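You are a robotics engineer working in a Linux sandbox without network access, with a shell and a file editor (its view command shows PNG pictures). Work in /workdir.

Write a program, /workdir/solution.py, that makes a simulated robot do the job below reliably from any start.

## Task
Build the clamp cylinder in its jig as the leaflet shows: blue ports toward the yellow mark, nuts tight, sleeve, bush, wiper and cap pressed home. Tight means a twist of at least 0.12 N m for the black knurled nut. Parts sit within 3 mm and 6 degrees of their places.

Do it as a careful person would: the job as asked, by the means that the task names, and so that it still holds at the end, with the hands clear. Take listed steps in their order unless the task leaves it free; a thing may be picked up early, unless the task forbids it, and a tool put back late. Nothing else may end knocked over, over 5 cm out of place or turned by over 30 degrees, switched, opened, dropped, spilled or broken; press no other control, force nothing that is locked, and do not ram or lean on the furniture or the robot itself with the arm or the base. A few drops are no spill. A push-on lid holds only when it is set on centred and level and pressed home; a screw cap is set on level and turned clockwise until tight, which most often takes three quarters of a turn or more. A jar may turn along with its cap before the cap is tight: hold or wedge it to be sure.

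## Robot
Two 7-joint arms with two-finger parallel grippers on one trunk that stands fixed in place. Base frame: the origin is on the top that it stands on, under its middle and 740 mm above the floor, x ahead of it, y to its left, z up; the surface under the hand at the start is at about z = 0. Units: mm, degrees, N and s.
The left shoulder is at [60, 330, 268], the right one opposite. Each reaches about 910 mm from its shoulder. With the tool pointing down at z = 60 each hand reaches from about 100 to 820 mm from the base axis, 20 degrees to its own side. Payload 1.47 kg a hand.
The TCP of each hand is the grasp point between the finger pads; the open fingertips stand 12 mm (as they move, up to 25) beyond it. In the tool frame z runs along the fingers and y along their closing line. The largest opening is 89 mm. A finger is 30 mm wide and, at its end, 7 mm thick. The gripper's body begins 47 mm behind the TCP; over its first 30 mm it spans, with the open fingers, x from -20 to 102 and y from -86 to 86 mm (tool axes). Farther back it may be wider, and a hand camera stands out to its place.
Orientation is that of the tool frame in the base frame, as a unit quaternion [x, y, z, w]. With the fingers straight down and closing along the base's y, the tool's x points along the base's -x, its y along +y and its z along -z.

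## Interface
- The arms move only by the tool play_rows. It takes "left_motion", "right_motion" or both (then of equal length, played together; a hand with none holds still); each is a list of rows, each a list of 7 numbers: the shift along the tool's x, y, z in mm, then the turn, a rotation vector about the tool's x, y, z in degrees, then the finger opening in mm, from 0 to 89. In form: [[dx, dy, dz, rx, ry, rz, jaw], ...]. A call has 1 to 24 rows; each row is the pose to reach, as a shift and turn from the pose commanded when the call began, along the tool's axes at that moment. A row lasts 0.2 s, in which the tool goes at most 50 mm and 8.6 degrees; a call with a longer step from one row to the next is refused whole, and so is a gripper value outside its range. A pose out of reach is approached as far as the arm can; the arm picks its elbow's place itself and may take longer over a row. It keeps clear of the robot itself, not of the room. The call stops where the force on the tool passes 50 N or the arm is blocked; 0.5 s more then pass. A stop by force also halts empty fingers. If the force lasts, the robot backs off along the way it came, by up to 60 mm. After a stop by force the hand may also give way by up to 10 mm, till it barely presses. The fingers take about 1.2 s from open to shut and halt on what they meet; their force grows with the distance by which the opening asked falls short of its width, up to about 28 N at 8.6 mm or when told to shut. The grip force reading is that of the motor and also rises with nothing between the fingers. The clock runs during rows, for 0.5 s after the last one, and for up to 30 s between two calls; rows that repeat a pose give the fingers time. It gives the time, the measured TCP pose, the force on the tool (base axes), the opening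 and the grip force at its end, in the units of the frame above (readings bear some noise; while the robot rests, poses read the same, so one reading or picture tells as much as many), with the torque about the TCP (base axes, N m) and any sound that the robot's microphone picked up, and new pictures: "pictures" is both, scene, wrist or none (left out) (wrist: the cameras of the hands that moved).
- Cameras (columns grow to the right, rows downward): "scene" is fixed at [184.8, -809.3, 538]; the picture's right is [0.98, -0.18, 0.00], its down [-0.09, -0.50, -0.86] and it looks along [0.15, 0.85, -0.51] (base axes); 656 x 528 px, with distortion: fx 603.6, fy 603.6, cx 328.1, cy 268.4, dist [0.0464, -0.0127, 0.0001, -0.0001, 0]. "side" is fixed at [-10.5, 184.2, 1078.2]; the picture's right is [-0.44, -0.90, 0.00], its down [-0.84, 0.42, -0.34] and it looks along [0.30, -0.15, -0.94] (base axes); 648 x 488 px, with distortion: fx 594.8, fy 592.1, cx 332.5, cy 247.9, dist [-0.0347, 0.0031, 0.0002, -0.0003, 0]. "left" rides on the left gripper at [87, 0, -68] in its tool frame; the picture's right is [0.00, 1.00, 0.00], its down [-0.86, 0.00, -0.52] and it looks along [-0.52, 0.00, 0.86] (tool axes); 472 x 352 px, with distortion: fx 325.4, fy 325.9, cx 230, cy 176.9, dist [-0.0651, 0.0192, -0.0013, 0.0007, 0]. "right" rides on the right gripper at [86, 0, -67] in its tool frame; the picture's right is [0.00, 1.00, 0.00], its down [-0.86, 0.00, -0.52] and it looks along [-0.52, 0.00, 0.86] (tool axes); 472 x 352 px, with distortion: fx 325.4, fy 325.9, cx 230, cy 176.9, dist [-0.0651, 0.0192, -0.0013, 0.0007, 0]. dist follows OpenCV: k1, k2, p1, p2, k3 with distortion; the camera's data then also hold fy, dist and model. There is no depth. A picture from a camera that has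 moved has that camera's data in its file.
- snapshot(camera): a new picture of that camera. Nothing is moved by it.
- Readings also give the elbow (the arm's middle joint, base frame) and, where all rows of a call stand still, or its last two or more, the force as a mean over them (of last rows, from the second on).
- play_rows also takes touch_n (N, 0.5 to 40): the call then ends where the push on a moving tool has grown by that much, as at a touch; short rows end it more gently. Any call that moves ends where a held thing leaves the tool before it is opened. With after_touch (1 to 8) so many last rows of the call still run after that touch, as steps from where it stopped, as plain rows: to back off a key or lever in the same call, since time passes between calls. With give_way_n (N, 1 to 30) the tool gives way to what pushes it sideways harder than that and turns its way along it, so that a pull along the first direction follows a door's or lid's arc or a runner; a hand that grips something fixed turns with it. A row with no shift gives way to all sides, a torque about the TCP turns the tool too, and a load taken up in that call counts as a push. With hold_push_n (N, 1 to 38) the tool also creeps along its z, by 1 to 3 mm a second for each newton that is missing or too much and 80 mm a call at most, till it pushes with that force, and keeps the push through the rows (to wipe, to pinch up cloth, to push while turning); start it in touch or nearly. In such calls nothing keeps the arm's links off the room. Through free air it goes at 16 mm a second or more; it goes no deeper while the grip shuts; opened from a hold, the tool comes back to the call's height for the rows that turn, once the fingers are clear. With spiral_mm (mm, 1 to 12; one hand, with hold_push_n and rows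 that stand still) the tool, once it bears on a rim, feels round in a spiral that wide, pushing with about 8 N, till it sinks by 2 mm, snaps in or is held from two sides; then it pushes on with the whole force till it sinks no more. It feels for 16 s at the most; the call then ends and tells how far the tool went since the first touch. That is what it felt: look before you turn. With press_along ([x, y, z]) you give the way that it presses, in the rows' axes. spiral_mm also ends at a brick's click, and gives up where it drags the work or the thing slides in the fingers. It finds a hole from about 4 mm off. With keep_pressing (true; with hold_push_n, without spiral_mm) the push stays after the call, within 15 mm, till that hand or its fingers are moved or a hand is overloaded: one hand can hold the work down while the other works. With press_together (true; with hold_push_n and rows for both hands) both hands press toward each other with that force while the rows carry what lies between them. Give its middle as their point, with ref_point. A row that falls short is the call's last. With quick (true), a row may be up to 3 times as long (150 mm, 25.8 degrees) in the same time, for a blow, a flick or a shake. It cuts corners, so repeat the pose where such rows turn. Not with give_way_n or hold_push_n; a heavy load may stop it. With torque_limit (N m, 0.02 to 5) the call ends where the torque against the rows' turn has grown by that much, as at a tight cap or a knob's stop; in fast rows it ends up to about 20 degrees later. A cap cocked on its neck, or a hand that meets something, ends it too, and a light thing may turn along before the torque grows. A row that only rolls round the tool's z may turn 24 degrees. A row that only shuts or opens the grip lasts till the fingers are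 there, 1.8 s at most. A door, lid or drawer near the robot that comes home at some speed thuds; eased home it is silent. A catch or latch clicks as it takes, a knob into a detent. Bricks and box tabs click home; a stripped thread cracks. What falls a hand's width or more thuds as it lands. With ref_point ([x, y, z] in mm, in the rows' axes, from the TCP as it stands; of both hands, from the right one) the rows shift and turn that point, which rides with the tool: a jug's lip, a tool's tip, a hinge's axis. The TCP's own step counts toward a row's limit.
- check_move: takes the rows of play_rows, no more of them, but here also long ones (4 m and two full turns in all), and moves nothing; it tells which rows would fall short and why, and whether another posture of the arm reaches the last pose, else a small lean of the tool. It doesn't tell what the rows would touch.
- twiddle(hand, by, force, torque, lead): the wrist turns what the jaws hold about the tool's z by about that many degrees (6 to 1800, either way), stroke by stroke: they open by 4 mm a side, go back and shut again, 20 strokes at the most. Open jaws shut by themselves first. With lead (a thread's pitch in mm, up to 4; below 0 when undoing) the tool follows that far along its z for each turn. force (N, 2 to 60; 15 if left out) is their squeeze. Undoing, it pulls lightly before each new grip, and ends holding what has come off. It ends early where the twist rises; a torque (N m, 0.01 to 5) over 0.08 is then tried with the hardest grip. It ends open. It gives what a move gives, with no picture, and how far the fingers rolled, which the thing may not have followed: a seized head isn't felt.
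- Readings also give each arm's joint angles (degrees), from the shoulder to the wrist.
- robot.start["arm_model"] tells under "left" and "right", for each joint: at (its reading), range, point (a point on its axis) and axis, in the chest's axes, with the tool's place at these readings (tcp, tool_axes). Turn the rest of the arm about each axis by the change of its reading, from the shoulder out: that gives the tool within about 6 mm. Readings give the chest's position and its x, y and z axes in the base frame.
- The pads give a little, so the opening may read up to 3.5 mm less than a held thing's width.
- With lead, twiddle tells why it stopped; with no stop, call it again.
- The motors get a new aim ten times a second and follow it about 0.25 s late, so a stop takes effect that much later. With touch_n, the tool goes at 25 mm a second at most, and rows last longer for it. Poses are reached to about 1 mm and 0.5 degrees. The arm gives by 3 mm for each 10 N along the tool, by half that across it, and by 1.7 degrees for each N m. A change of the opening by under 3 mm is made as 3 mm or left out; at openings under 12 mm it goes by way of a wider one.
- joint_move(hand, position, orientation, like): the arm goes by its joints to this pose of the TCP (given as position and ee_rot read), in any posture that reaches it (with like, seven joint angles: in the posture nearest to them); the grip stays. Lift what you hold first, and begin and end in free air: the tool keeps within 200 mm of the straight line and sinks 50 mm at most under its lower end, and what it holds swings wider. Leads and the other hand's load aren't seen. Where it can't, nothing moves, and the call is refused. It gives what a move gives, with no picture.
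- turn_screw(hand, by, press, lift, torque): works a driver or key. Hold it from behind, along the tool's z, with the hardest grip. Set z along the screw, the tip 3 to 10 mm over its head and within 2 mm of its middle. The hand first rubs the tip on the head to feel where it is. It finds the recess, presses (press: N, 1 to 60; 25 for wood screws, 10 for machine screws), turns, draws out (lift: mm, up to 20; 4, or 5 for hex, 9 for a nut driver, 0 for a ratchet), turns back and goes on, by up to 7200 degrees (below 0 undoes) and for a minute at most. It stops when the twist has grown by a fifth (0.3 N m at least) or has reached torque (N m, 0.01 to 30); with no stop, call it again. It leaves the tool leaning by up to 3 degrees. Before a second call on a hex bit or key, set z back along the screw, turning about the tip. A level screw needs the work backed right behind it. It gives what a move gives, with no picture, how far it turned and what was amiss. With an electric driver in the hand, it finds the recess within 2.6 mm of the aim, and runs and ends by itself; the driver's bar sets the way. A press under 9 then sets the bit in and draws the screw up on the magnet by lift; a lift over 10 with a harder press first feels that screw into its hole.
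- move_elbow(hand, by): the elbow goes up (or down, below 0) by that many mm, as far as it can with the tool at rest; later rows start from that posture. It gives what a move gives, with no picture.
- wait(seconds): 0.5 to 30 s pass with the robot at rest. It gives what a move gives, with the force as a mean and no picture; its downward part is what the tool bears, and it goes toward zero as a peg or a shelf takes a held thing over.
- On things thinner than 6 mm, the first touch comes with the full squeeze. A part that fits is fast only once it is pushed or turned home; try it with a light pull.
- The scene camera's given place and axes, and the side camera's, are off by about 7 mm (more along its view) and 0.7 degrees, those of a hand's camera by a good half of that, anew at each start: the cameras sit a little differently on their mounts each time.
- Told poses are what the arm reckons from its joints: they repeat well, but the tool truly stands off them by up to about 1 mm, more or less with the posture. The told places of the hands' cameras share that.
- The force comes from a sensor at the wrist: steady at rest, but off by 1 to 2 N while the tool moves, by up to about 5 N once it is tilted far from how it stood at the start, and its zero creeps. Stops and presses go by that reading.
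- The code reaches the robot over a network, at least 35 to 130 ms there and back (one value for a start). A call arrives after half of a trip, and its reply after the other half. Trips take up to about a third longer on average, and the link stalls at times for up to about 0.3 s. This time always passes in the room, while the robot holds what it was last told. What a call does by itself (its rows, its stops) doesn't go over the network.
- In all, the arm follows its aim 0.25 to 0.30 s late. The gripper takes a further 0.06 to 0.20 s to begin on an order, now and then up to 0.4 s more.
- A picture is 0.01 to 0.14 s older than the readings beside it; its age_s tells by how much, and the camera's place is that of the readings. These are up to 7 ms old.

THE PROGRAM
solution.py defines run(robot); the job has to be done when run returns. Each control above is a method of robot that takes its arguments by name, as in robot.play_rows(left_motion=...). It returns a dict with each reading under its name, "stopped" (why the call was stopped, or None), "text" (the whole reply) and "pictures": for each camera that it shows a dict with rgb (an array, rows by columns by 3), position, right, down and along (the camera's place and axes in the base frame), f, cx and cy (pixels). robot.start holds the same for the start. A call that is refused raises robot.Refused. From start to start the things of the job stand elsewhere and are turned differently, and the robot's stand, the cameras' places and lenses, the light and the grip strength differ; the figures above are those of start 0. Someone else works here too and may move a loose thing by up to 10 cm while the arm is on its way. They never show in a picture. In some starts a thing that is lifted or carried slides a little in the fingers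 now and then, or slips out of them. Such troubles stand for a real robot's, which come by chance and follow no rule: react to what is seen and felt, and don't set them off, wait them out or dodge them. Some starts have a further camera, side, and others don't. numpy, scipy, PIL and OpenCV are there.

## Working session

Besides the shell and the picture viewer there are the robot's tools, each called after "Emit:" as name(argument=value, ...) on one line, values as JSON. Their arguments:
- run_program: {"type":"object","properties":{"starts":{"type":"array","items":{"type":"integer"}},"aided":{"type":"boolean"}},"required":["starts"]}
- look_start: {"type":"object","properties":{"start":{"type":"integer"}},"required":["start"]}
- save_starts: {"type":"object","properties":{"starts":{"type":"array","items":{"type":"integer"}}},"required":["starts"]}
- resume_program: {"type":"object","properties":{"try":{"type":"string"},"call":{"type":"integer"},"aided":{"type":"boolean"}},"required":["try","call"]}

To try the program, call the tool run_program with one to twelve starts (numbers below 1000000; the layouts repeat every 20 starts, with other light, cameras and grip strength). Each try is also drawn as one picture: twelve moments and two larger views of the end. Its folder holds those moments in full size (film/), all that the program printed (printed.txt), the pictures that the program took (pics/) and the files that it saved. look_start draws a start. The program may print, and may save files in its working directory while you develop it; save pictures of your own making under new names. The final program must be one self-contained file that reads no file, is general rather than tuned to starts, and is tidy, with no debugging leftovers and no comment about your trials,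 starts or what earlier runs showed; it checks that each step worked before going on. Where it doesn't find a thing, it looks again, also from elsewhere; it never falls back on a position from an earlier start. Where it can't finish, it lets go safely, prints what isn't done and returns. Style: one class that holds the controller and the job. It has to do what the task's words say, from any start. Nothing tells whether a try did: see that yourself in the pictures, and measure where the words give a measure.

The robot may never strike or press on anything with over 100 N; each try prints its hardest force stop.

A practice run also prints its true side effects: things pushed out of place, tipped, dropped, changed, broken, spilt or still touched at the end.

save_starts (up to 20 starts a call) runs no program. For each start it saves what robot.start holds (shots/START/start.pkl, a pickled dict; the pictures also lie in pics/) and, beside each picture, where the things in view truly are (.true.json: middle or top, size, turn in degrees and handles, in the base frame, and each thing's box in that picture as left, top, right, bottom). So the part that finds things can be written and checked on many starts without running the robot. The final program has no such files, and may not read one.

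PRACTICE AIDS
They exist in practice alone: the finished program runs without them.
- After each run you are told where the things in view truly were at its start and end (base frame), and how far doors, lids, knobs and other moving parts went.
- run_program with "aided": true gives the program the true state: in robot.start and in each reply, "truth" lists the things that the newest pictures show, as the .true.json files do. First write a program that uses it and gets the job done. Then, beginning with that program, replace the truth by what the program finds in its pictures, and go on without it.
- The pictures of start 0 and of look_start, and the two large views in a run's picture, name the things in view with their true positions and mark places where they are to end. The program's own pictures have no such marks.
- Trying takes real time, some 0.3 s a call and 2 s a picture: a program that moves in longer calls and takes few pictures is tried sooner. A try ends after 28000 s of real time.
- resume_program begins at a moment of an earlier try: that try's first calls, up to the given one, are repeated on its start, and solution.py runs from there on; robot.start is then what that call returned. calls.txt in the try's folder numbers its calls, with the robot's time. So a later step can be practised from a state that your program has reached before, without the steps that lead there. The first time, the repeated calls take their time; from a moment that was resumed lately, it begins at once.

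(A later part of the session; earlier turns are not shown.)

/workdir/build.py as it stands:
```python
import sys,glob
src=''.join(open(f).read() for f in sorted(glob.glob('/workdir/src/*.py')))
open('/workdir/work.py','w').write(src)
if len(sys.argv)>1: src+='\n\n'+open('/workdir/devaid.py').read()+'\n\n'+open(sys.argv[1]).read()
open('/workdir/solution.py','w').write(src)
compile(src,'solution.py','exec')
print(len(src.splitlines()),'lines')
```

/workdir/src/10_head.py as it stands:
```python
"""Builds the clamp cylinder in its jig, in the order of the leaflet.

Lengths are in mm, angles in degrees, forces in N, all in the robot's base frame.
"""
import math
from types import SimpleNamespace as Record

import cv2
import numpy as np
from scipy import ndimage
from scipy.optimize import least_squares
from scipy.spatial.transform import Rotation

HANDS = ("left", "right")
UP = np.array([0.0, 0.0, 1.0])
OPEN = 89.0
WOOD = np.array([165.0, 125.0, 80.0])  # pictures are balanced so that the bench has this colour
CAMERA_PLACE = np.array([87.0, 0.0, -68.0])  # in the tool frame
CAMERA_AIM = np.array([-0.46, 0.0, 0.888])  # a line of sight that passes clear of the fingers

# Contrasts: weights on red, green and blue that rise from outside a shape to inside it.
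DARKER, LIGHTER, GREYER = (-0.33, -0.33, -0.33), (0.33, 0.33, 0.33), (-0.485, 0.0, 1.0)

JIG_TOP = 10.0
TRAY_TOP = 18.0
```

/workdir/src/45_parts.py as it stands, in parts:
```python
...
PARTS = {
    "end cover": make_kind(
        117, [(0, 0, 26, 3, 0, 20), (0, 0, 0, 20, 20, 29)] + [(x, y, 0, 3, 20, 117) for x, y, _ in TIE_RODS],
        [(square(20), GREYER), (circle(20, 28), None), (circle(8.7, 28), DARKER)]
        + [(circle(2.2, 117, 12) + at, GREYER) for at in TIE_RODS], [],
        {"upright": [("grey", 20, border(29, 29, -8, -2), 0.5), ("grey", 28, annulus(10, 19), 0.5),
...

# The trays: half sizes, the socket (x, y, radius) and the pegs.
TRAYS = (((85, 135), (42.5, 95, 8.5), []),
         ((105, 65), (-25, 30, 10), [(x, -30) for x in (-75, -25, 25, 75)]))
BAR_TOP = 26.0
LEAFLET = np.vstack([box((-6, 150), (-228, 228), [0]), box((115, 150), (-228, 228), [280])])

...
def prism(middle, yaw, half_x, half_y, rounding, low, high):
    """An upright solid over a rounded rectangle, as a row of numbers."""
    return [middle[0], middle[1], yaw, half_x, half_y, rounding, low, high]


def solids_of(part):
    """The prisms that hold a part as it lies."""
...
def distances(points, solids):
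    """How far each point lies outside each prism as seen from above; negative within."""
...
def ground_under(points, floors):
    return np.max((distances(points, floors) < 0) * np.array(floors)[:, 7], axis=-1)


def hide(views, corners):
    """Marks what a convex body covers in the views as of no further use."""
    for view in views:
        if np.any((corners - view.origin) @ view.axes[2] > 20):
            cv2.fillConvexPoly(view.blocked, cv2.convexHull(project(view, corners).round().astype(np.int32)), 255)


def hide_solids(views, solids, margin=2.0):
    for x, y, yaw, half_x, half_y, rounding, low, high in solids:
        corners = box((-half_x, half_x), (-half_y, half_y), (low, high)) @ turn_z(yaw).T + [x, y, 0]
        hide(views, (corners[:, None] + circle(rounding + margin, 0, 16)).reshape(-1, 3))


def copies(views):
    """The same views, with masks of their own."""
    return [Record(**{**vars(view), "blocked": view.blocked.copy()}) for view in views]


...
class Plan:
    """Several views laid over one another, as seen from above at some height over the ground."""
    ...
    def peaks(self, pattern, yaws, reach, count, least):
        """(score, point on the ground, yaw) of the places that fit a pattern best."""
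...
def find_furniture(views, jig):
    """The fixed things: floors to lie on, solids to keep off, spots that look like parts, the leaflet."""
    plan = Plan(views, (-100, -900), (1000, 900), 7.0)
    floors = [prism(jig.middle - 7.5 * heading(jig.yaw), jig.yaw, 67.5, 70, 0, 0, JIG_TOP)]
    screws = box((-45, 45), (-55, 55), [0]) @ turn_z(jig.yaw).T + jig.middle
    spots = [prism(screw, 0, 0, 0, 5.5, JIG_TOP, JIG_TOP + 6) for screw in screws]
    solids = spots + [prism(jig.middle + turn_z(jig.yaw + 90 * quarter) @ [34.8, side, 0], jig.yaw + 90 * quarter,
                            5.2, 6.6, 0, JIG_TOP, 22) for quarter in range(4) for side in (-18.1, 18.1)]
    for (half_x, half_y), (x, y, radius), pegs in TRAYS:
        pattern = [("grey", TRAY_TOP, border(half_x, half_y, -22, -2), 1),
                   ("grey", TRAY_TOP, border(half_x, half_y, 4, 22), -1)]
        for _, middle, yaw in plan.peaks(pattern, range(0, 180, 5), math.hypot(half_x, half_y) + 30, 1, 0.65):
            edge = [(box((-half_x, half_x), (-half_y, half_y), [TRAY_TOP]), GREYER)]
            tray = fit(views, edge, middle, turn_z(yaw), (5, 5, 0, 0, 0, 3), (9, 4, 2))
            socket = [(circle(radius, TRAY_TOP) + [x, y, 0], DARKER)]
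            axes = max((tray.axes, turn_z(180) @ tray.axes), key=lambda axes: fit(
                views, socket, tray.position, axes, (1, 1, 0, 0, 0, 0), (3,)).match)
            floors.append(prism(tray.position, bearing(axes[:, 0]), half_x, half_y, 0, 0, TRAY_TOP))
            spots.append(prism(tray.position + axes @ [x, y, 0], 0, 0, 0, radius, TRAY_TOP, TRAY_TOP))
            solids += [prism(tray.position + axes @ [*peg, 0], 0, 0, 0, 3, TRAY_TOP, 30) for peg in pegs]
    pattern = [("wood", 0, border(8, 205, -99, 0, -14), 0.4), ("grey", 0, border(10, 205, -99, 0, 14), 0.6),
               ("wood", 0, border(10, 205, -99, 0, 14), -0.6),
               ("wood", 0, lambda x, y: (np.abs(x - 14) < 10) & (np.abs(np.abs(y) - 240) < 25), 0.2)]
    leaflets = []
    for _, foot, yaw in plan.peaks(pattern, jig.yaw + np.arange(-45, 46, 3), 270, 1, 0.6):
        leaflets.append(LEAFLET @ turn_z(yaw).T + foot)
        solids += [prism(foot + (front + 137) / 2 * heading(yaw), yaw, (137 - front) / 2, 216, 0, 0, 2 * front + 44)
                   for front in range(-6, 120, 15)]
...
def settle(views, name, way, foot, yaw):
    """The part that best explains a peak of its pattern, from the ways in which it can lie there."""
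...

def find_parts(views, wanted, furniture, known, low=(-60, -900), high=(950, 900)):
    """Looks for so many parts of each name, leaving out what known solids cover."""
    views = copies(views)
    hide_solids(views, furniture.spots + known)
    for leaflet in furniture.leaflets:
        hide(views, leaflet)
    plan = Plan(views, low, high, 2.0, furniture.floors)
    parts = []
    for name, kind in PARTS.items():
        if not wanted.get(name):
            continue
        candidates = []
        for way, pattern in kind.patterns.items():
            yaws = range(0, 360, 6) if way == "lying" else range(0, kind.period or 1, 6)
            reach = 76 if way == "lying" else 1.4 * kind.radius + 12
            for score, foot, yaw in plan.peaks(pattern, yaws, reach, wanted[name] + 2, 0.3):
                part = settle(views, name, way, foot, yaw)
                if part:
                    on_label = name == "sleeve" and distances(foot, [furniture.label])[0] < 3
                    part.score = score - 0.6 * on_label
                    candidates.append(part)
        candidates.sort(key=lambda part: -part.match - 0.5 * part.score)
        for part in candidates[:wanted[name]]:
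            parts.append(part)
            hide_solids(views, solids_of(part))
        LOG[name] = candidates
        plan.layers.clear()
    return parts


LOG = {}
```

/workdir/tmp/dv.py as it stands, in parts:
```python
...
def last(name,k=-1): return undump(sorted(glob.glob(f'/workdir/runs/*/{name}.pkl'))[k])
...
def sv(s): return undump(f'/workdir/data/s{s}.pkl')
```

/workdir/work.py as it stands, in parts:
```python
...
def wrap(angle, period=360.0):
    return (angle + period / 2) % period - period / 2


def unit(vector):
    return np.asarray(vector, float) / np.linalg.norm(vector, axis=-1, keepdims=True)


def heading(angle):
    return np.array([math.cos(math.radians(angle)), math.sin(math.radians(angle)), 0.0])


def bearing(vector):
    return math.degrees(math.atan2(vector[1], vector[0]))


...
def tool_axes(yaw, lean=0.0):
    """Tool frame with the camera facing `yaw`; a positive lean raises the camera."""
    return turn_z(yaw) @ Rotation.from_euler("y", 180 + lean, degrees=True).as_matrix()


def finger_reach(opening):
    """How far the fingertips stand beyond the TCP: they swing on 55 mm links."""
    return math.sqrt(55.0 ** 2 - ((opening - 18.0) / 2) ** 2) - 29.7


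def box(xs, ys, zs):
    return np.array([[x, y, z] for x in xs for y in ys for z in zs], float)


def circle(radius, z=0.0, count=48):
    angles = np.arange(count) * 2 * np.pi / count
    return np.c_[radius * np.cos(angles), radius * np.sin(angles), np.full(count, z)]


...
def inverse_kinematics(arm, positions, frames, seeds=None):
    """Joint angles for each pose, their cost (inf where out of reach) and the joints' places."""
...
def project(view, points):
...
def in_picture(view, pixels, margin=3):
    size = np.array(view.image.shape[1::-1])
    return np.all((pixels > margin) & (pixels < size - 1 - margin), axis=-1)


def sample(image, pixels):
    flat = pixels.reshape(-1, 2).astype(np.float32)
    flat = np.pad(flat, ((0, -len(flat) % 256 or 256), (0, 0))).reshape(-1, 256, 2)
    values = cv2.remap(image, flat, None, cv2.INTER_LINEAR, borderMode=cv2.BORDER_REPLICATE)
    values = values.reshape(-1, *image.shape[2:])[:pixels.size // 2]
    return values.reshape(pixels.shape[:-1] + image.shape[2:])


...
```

View /workdir/tmp/a.png

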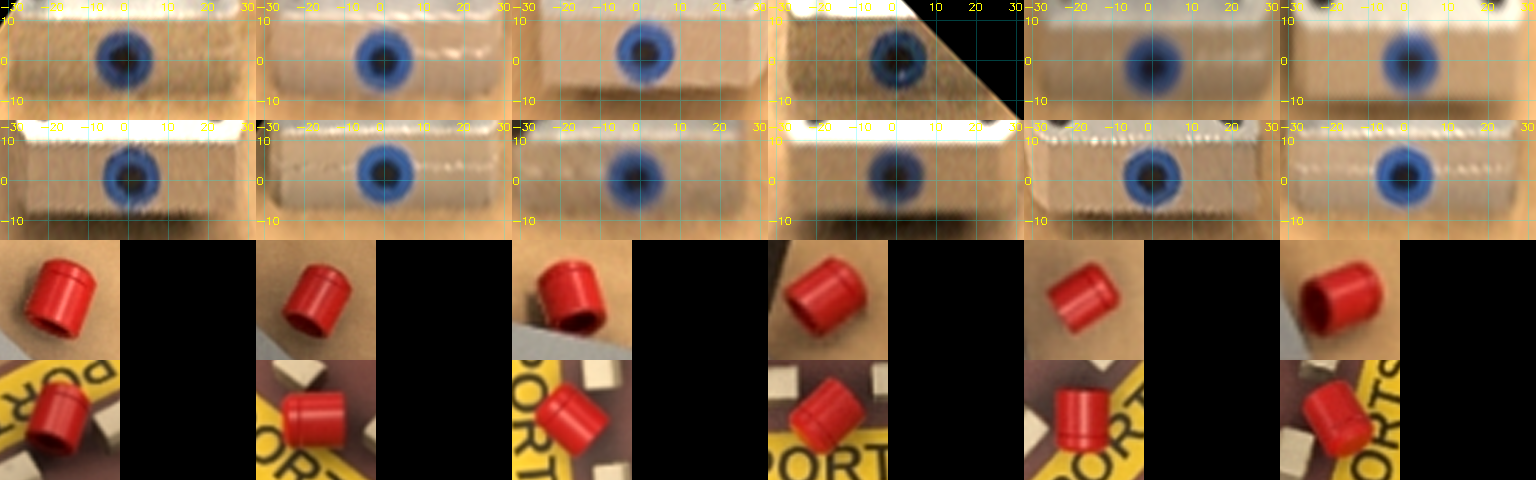

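```bash
cd /workdir && python3 - <<'E'
p='/workdir/src/45_parts.py'; s=open(p).read()
a=s.index('def find_parts(')
s=s[:a]+'''def find_parts(views, wanted, furniture, known, low=(-60, -900), high=(950, 900)):
    """Looks for so many parts of each name, leaving out what the known solids cover."""
    views = copies(views)
    hide_solids(views, furniture.spots + known)
    for leaflet in furniture.leaflets:
        hide(views, leaflet)
    plan = Plan(views, low, high, 2.0, furniture.floors)
    parts, missing = [], dict(wanted)
    # The holes of the other parts look like nuts, so the nuts come last.
    for names in ([name for name in wanted if name != "nut"], [name for name in wanted if name == "nut"]):
        candidates = []
        for name in filter(wanted.get, names):
            kind = PARTS[name]
            for way, pattern in kind.patterns.items():
                yaws = range(0, 360 if way == "lying" else kind.period or 1, 6)
                reach = 76 if way == "lying" else 1.4 * kind.radius + 12
                for score, foot, yaw in plan.peaks(pattern, yaws, reach, wanted[name] + 2, 0.3):
                    part = settle(views, name, way, foot, yaw)
                    if part:
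                        on_label = name == "sleeve" and distances(foot, [furniture.label])[0] < 3
                        part.quality = part.match + 0.5 * score - 0.27 * on_label
                        candidates.append(part)
        for part in sorted(candidates, key=lambda part: -part.quality):
            taken = [solid for other in parts for solid in solids_of(other)]
            if part.quality > 0.7 and missing[part.name] and np.all(distances(part.position, taken) > 2):
                parts.append(part)
                missing[part.name] -= 1
                hide_solids(views, solids_of(part))
        plan.layers.clear()
    return parts


def face_colours(views, middle, normal, radius):
    """The colours round the middle of a face, from the view that shows it best; None if none does."""
    across = unit(np.cross(normal, UP if abs(normal[2]) < 0.8 else heading(0)))
    steps = np.linspace(-radius, radius, 5)
    points = middle + box(steps, steps, [0]) @ np.array([across, np.cross(normal, across), normal])
    best, colours = 0.3, None
    for view in views:
        pixels, ray = project(view, points), view.origin - middle
        pixels_per_mm = view.focal[0] * (ray @ normal) / (ray @ ray)
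        if pixels_per_mm > best and np.all(in_picture(view, pixels) & (sample(view.blocked, pixels) == 0)):
            best, colours = pixels_per_mm, sample(view.image, pixels)
    return colours


'''
s=s.replace('''        yaws = range(0, 360, 6) if way''','XX')
s=s.replace('''# The trays: half sizes, the socket (x, y, radius) and the pegs.
TRAYS = (((85, 135), (42.5, 95, 8.5), []),
         ((105, 65), (-25, 30, 10), [(x, -30) for x in (-75, -25, 25, 75)]))
BAR_TOP = 26.0
''','''# The trays: half sizes, the socket (x, y, radius), and the bars and pegs (x, y, half x, half y, top).
BAR_TOP = 26.0
TRAYS = (((85, 135), (42.5, 95, 8.5),
          [(x, y, 6, half, BAR_TOP) for x, y, half in
           ((-42.5, 95, 22), (-42.5, 5, 28), (42.5, 5, 28), (-42.5, -87, 22), (42.5, -87, 22))]),
         ((105, 65), (-25, 30, 10),
          [(25, 30, 6, 15, BAR_TOP)] + [(x, -30, 2.5, 2.5, 30) for x in (-75, -25, 25, 75)]))
''')
s=s.replace("(x, y, radius), pegs in TRAYS","(x, y, radius), stands in TRAYS").replace('''            solids += [prism(tray.position + axes @ [*peg, 0], 0, 0, 0, 3, TRAY_TOP, 30) for peg in pegs]''','''            solids += [prism(tray.position + axes @ [*stand[:2], 0], bearing(axes[:, 0]), *stand[2:4], 0,
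                             TRAY_TOP, stand[4]) for stand in stands]''')
s=s.replace("    floors = [prism(jig.middle - 7.5","    floors = [prism((0, 0), 0, 5000, 5000, 0, 0, 0),\n              prism(jig.middle - 7.5")
open(p,'w').write(s)
E
cat > src/50_planning.py <<'E'
# ---------------------------------------------------------------- planning grips
#
# The hand always comes down and goes up vertically, so only its lowest pose has to be clear.

ROOMY = 6.0  # more clearance than this is of no further use
TIGHT = 1.5  # the least clearance to work with

# How each part is held: the height of the pads' middle on it, its width there,
# how far the fingertips may reach beyond, and the opening that is asked for.
GRIPS = {
    "end cover": (95, 68, 14, 58),
    "gasket": (2, 52, 7.5, 36),
    "piston rod": (97, 12, 12, 0),
    "blue seal": (3, 39, 5.5, 31),
    "white ring": (3, 39, 5.5, 30),
    "piston plate": (3, 38, 5.5, 29),
    "sleeve": (7, 20, 5, 11),
    "barrel": (51, 47, 5, 38),
    "rod cover": (19, 58, 6.5, 49),
    "nut": (10, 16, 6.5, 7),
    "bush": (18, 26, 4, 17),
    "wiper": (5, 23, 3.5, 14),
    "cap": (10, 16, 5, 7),
}


def shell(xs, ys, zs, gap):
    """Points on the faces of a box."""
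    steps = [np.linspace(low, high, math.ceil(abs(high - low) / gap) + 1) for low, high in (xs, ys, zs)]
    points = box(*steps)
    return points[np.any((points == points.min(0)) | (points == points.max(0)), axis=1)]


GRIPPER_BODY = np.vstack([shell((-24, 32), (-56, 56), (-75, -45), 9), shell((-36, 36), (-56, 56), (-150, -75), 12),
                          shell((-61, -36), (-40, 40), (-126, -79), 12), shell((36, 70), (-19, 19), (-120, -76), 9),
                          shell((70, 115), (-19, 19), (-115, -63), 9),
                          *(circle(50, z, 20) for z in range(-165, -290, -20))])


def gripper_points(opening):
    """Points on the outside of the hand, in the tool frame."""
    pad, tip = opening / 2, finger_reach(opening)
    knuckle = 55 + 34 * opening / OPEN
    finger = [shell((-15, 15), (pad, pad + 8.2), (tip - 24, tip), 5),
              shell((-15, 15), (pad + 1.8, pad + 8.2), (tip - 60, tip - 24), 6),
              shell((-9, 9), (pad + 8.2, pad + 14.3), (tip - 36, tip - 12), 6.2)]
    for share in np.linspace(0, 1, 7):
        outer = pad + 16 + share * (knuckle - pad - 16)
        finger.append(box(np.linspace(-17, 17, 5), np.linspace(pad + 8, outer, 4), [(tip - 36) * (1 - share) - 48 * share]))
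    finger = np.vstack(finger + [shell((-17, 17), (50, knuckle), (-90, -48), 11)])
    return np.vstack([finger, finger * [1, -1, 1], GRIPPER_BODY])


def clearance(points, positions, frames, solids, most=ROOMY):
    """How far the points stay off the solids in each pose; a gap above a solid counts threefold."""
    result = np.full(len(positions), most, np.float32)
    cloud = points.astype(np.float32) @ frames.transpose(0, 2, 1).astype(np.float32)
    cloud = (cloud + positions[:, None].astype(np.float32)).reshape(-1, 3)
    owner = np.repeat(np.arange(len(positions)), len(points))
    near = distances(positions, solids).min(0) < np.linalg.norm(points, axis=1).max() + most
    for solid in sorted(np.array(solids)[near].tolist(), key=lambda solid: -solid[7]):
        low = cloud[:, 2] < solid[7] + most / 3
        if not low.all():
            cloud, owner = cloud[low], owner[low]
        gaps = np.maximum(distances(cloud, [solid])[:, 0], 3 * (cloud[:, 2] - solid[7]))
        np.minimum.at(result, owner[gaps < most], gaps[gaps < most])
    return result


def crowding(gaps):
    """The cost of working with so little clearance."""
    return np.where(gaps < TIGHT, np.inf, ((ROOMY - gaps) / 3) ** 2)


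def closing_lines(part, spare):
    """(camera yaw, width) of the ways to close on a part; with `spare`, also those by its ends."""
    width, kind = GRIPS[part.name][1], PARTS[part.name]
    if abs(part.axes[2, 2]) < 0.8:
        along = bearing(part.axes[:, 2])
        ends = [(along + turn, kind.height) for turn in (90, 270) if spare and kind.height < 30]
        return [(along, width), (along + 180, width)] + ends
    first = bearing(part.axes[:, 0]) + 45 * (part.name == "end cover")
    return [(first + turn, width) for turn in range(0, 360, kind.period or 15)]


def grip_point(part):
    return part.position + part.axes[:, 2] * (GRIPS[part.name][0] - PARTS[part.name].height / 2)


def grasp_pose(part, grasp):
    """The tool's pose that takes the part, as it lies, with that grasp."""
    axes = tool_axes(grasp.yaw, grasp.lean)
    return grip_point(part) - axes @ [grasp.aside, 0, finger_reach(grasp.closed) - grasp.depth], axes


def list_grasps(part, floors, solids, spare=False):
    """All ways to take a part that keep the hand clear of the solids, the best first."""
    point, (_, _, deepest, squeeze) = grip_point(part), GRIPS[part.name]
    room = point[2] - min(ground_under(point, floors), point[2] - 5) - 2
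    grasps = []
    for yaw, width in closing_lines(part, spare):
        closed = squeeze if part.name == "gasket" else width
        for lean, aside in itertools.product((0, 15, -15, 30, -30, -40, 50), (0, 6, -6, 10, -10)):
            rise, fall = math.sin(math.radians(lean)), math.cos(math.radians(lean))
            most = min(deepest, (room - 15 * abs(rise) - aside * rise) / fall)
            for depth in {most, min(most, 3.5)}:
                if depth >= 2.5:
                    cost = abs(lean) / 30 + (aside / 9) ** 2 + (deepest - depth) / deepest
                    grasps += [Record(yaw=yaw, lean=lean, aside=aside, depth=depth, width=width, closed=closed,
                                      opening=width + 2 * gap, cost=cost) for gap in (6, 3)]
    for grasp in grasps:
        grasp.position, grasp.axes = grasp_pose(part, grasp)
    for opening, closed in {(grasp.opening, grasp.closed) for grasp in grasps}:
        group = [grasp for grasp in grasps if (grasp.opening, grasp.closed) == (opening, closed)]
        poses = np.array([g.position for g in group]), np.array([g.axes for g in group])
        gaps = np.minimum(clearance(gripper_points(opening), *poses, floors + solids + solids_of(part)),
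                          clearance(gripper_points(closed)[:-len(GRIPPER_BODY)], *poses, floors + solids))
        for grasp, cost in zip(group, crowding(gaps)):
            grasp.cost += cost
    return sorted((grasp for grasp in grasps if np.isfinite(grasp.cost)), key=lambda grasp: grasp.cost)


def held_as(part, position, axes, width):
    """A part as the tool at that pose holds it: in the tool frame."""
    return Record(name=part.name, position=axes.T @ (part.position - position), axes=axes.T @ part.axes,
                  width=width, either_end=part.either_end)


def frames_for(held, direction, yaws):
    """Tool frames that point the held part's axis upward (1), downward (-1) or level (0).

    The closing line stays level, across each of the yaws.
    """
    axis = held.axes[:, 2]
    if abs(axis[1]) > 0.7:
        leans = [] if direction else [0, 15, -15]
    else:
        upright = math.degrees(math.atan2(axis[0], -axis[2]))
        leans = [wrap(upright + turn) for turn in {1: [0], -1: [180], 0: [90, -90]}[direction]]
    return [tool_axes(yaw, lean) for lean in leans if abs(lean) < 105 for yaw in yaws]


def list_releases(held, frames, middle, solids, drops):
    """Ways to let go of the held part over a place, each as low as the hand stays clear, the best first."""
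    if not frames:
        return []
    frames = np.array(frames)
    positions = middle - frames @ held.position
    opening = max(held.width, GRIPS[held.name][1]) + 7
    points = np.vstack([gripper_points(opening), gripper_points(held.width)[:-len(GRIPPER_BODY)]])
    costs = np.array([crowding(clearance(points, positions + UP * drop, frames, solids)) + drop / 6 for drop in drops])
    releases = [Record(position=position + UP * drops[k], axes=axes, drop=drops[k], cost=cost[k], opening=opening)
                for position, axes, cost, k in zip(positions, frames, costs.T, costs.argmin(0))]
    return sorted((release for release in releases if np.isfinite(release.cost)), key=lambda r: r.cost)


def reach_costs(arm, stations, solids):
    """How hard it is for an arm to work at each station and a little above it, and its postures there."""
    positions, frames = np.array([s.position for s in stations]), np.array([s.axes for s in stations])
    angles, costs, joints = inverse_kinematics(arm, positions, frames)
    costs = np.maximum(costs, inverse_kinematics(arm, positions + UP * 70, frames, angles)[1])
    links = np.concatenate([joints[:, 3:-1] + share * np.diff(joints[:, 3:], axis=1) for share in (0, 0.3, 0.6)], 1)
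    gaps = np.maximum(distances(links, solids), links[..., 2:] - np.array(solids)[:, 7]).min((1, 2))
    wrist_out = np.linalg.norm((positions - 150 * frames[:, :, 2] - arm.point[0])[:, :2], axis=1)
    stretch = np.linalg.norm(joints[:, 5] - joints[:, 1], axis=1)
    costs += np.maximum(230 - wrist_out, 0) / 15 + np.maximum(stretch - 580, 0) / 40
    return np.where((gaps < 62) | (wrist_out < 170), np.inf, costs), angles


E
sed -i 's/^import math$/import itertools\nimport math/' src/10_head.py; python3 build.py; cd tmp; cat > t13.py <<'E'
from dv import *
d=sv(20); arm=d['arms']['left']
print(arm.point,arm.range,arm.at)
P=np.array([[60+r,330,25.] for r in (170,200,300,500,600,650,700,720,750)]); Fr=np.array([tool_axes(0)]*len(P))
a,c,j=inverse_kinematics(arm,P,Fr); print(a.round(),c,np.linalg.norm(j[:,5]-j[:,1],axis=1))
print(len(GRIPPER_BODY),len(gripper_points(30)), tool_axes(0,30).round(2))
E
python3 t13.py
```

```text
1181 lines
[[ 60.  330.    0. ]
 [ 60.  330.    0. ]
 [-54.3 410.2 257.6]
 [ -9.5 396.9 281.6]
 [319.5 277.  307. ]
 [319.5 277.  307. ]
 [390.1 248.9 210. ]] [[-175.  175.]
 [-116.  118.]
 [-175.  175.]
 [  -3.  181.]
 [-175.  175.]
 [ -95.  178.]
 [-175.  175.]] [  35.06  -28.46  -16.38  126.04   -7.82   81.52 -158.3 ]
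[[  17.  -50.  -45.  178.  -51.   45. -155.]
 [  20.  -30.  -35.  178.  -36.   29. -159.]
 [  19.   -5.  -20.  164.   -5.   21. -172.]
 [ -29.   28.   29.  121.  -22.   36. -164.]
 [ -23.   44.   28.   94.  -26.   48. -164.]
 [ -18.   52.   25.   78.  -24.   55. -167.]
 [ -10.   64.   21.   54.  -21.   65. -172.]
 [  -7.   73.   21.   36.  -22.   73. -172.]
 [  -3.   72.   10.   38.  -10.   69. -172.]] [ inf  inf  inf 1.37 1.38 1.74 2.53  inf  inf] [149.33 149.33 224.16 427.34 527.19 576.2  624.91 644.46 643.27]
1258 2174 [[-0.87  0.   -0.5 ]
 [ 0.    1.    0.  ]
 [ 0.5   0.   -0.87]]
```

```bash
cd /workdir; ls runs/021_start10 runs/035_start10 | head -40; for r in 021 035 037 026 017; do f=$(ls runs/${r}_start10/*.py 2>/dev/null | head -1); echo "== $r $f"; [ -n "$f" ] && sed -n '/^def extra/,$p' $f | tail -n +3 | cut -c1-220 | head -45; done
```

```text
runs/021_start10:
calls.txt
cp_pressed.pkl
film
film.png
pics
printed.txt
solution.py
views.pkl

runs/035_start10:
calls.txt
cp_bush_home.pkl
cp_bush_on.pkl
cp_wiper_home.pkl
cp_wiper_on.pkl
film
film.png
pics
printed.txt
solution.py
== 021 runs/021_start10/solution.py


def beside(b,h,az,u0,lean,z,w):
    """TCP pose with the fingertips' back edge u0 from the rod toward az at height z"""
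    R=tool_axes(az+180,-lean); J=b.jig_by[h]
    return at_height(J,z)+u0*heading(az)-R@[-15,0,finger_reach(w)],R
def run(robot):
    b=restore(robot,'/workdir/runs/018_start10/cp_sleeve.pkl',Dev); A=Aid(b)
    h='left'
    b.jaw[h]=13.5
    b.jig_by[h]=J=np.array([400.2,-0.3,0])
    R=tool_axes(135+180,-35); p=at_height(J,78)-R@[14,0,finger_reach(13.5)-1]
    goto(b,h,at_height(p,200),R); b.move(h,p+[0,0,90]); b.look(h); b.move(h,p+[0,0,5],step=5,touch_n=3); show(b,h); b.look(h)
    def st(tag=''):
        x=extra(b); A.refresh(); print(tag,b.pose(h)[0],b.force(h),b.opening(h),A('sleeve')['centre'],A('sleeve')['foot_top_z'],x)
    b.move(h,p-[0,0,5],step=1,touch_n=3); st('touch')
    for f in (6,10,14,18,22,26,30,34):
        r=b.play(h,[b.aim[h]]*6,hold_push_n=f,press_along=list(R.T@-UP),give_way_n=1); b.aim[h]=(b.pose(h)[0],R); st(f); b.look(h)
    b.shift(h,[0,0,10],step=2); st('up'); b.look(h)
    b.rise(h,200); b.look(h); checkpoint(b,'pressed')
    dump('views',b.log)
== 035 runs/035_start10/solution.py


def run(robot):
    b=restore(robot,'/workdir/runs/022_start10/cp_rodcover.pkl',Dev); A=Aid(b); A.refresh(); A.refresh('scene')
    h='right'; J=np.array([399.8,-0.1,0]); b.aim[h]=b.pose(h)
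    def near(word,p):
        A.refresh(); l=[x for n in A.known if word in n for x in A.known[n]]; return min(l,key=lambda x:np.linalg.norm(np.array(x['centre'])-p))
    def st(word,tag=''):
        x=extra(b); t=near(word,b.pose(h)[0]); print(word,tag,b.state['time'],b.pose(h)[0],b.force(h),b.opening(h),t['centre'],t['tilt'],t['foot_top_z'],[y[:70] for y in x])
    b.rise(h,240)
    R=tool_axes(180+45); Rp=tool_axes(180)
    for word,yaw,tipz,w,shut,drop in (('bush',135,14,26,20,133),('wiper',None,27.5,23,16,133),('cap',100,9,16,11,150)):
        t=A(word); c=np.array(t['centre']); yaw=yaw or t['yaw']+270
        b.jaw[h]=w+14; z=tipz+finger_reach(w)
        goto(b,h,at_height(c,150),tool_axes(yaw)); b.move(h,at_height(c,z+20)); b.look(h); b.feel(h,at_height(c,z)); print(b.state['text'][:0],b.state['right_joint angles']); b.grip(h,shut); st(word,'shut'); assert b.ope
        goto(b,h,at_height(J,220),R); b.move(h,at_height(J,203)); b.look(h); st(word,'over')
        b.feel(h,at_height(J,(drop if word!='cap' else 145)+finger_reach(w))); st(word,'low'); b.look(h)
        b.grip(h,w+6); st(word,'open'); b.rise(h,200); b.look(h); checkpoint(b,word+'_on')
        b.jaw[h]=14 if word!='cap' else 0
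        b.move(h,at_height(J,200),Rp); b.feel(h,at_height(J,138 if word!='cap' else 175)); st(word,'touch')
        p0=b.pose(h)[0]
        for i in range(9):
            b.shift(h,[0,0,-2],step=2); i%3 or st(word,'push')
            if b.force(h)[2]>30 or 'snap' in b.state['text']: break
        st(word,'end'); b.move(h,at_height(J,200)); b.jaw[h]=40; b.move(h); st(word,'after'); b.look(h); checkpoint(b,word+'_home')
    dump('views',b.log)
== 037 runs/037_start10/solution.py


def run(robot):
    b=restore(robot,'/workdir/runs/036_start10/cp_cap_over.pkl',Dev); A=Aid(b); A.refresh(); A.refresh('scene')
    h='left'; J=b.jig_by[h]; print(J)
    def near(word,p):
        A.refresh(); l=[x for n in A.known if word in n for x in A.known[n]]; return min(l,key=lambda x:np.linalg.norm(np.array(x['centre'])-p))
    def st(word,tag=''):
        x=extra(b); t=near(word,b.pose(h)[0]); print(word,tag,b.state['time'],b.pose(h)[0],b.force(h),b.opening(h),t['centre'],t['tilt'],t['foot_top_z'],[y[:70] for y in x])
    word,tipz,w,shut='cap',9,16,11
    b.feel(h,at_height(J,178)); st(word,'low')
    b.grip(h,w+6); st(word,'open'); b.rise(h,205)
    b.grip(h,0); b.feel(h,at_height(J,175),2,2); st(word,'touch')
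    for n in (6,12,18,26,33):
        r=b.call('play_rows',left_motion=[[0,0,0,0,0,0,0]]*10,hold_push_n=n); st(word,'push')
    b.shift(h,[0,0,30]); st(word,'after'); b.aim[h]=(b.pose(h)[0],b.aim[h][1]); b.jaw[h]=30; b.move(h,at_height(J,200)); b.move(h,at_height(J,175)); b.grip(h,11); st(word,'grip')
    for i in range(3): b.shift(h,[0,0,1.5]); st(word,'pull')
    b.grip(h,30); b.rise(h,220); st(word,'end')
    dump('views',b.log)
== 026 runs/026_start10/solution.py


def run(robot):
    b=restore(robot,'/workdir/runs/025_start10/cp_nutgrip.pkl',Dev); A=Aid(b); A.refresh()
    h='right'; J=np.array([399.8,-0.1,0])
    def near(word,p):
        A.refresh(); l=[x for n in A.known if word in n for x in A.known[n]]; return min(l,key=lambda x:np.linalg.norm(np.array(x['centre'])-p))
    def st(tag=''):
        x=extra(b); t=near('nut',T+[0,0,125]); print(tag,b.state['time'],b.pose(h)[0],'yaw',round(bearing(-b.pose(h)[1][:,0])),b.force(h),b.state[h+'_ft_torque'],b.opening(h),t['centre'],t['yaw'],t['tilt'],[y[:300] for y
    T=J+[-22,-22,0]
    b.aim[h]=(at_height(T,147),tool_axes(225))
    print(b.state[h+'_joint angles'])
    b.call('play_rows',right_motion=[[0,0,0,0,0,-20*k,21] for k in (1,2,3)]); st('back')
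    for i in range(5):
        rows=[[0,0,0,0,0,0,13]]+[[0,0,0.33*k/5,0,0,24*k,13] for k in range(1,6)]+[[0,0,.33,0,0,120,13]]*(1+i%2)+[[0,0,.33,0,0,120,21]]+[[0,0,.33,0,0,24*k,21] for k in range(4,-1,-1)]
        b.call('play_rows',right_motion=rows,torque_limit=0.08); st('stroke')
        if b.state['stopped']: break
    b.call('play_rows',right_motion=[[0,0,0,0,0,20*k,21] for k in (1,2,3)]); st('mid')
    for i in range(3):
        r=b.call('twiddle',hand=h,by=360,force=15,torque=0.2,lead=1); st('tw'); print(r['stopped'])
        if r['stopped'] or r['fingers rolled']<340: break
    b.look(h); checkpoint(b,'tight'); dump('views',b.log)
== 017 runs/017_start10/solution.py
```

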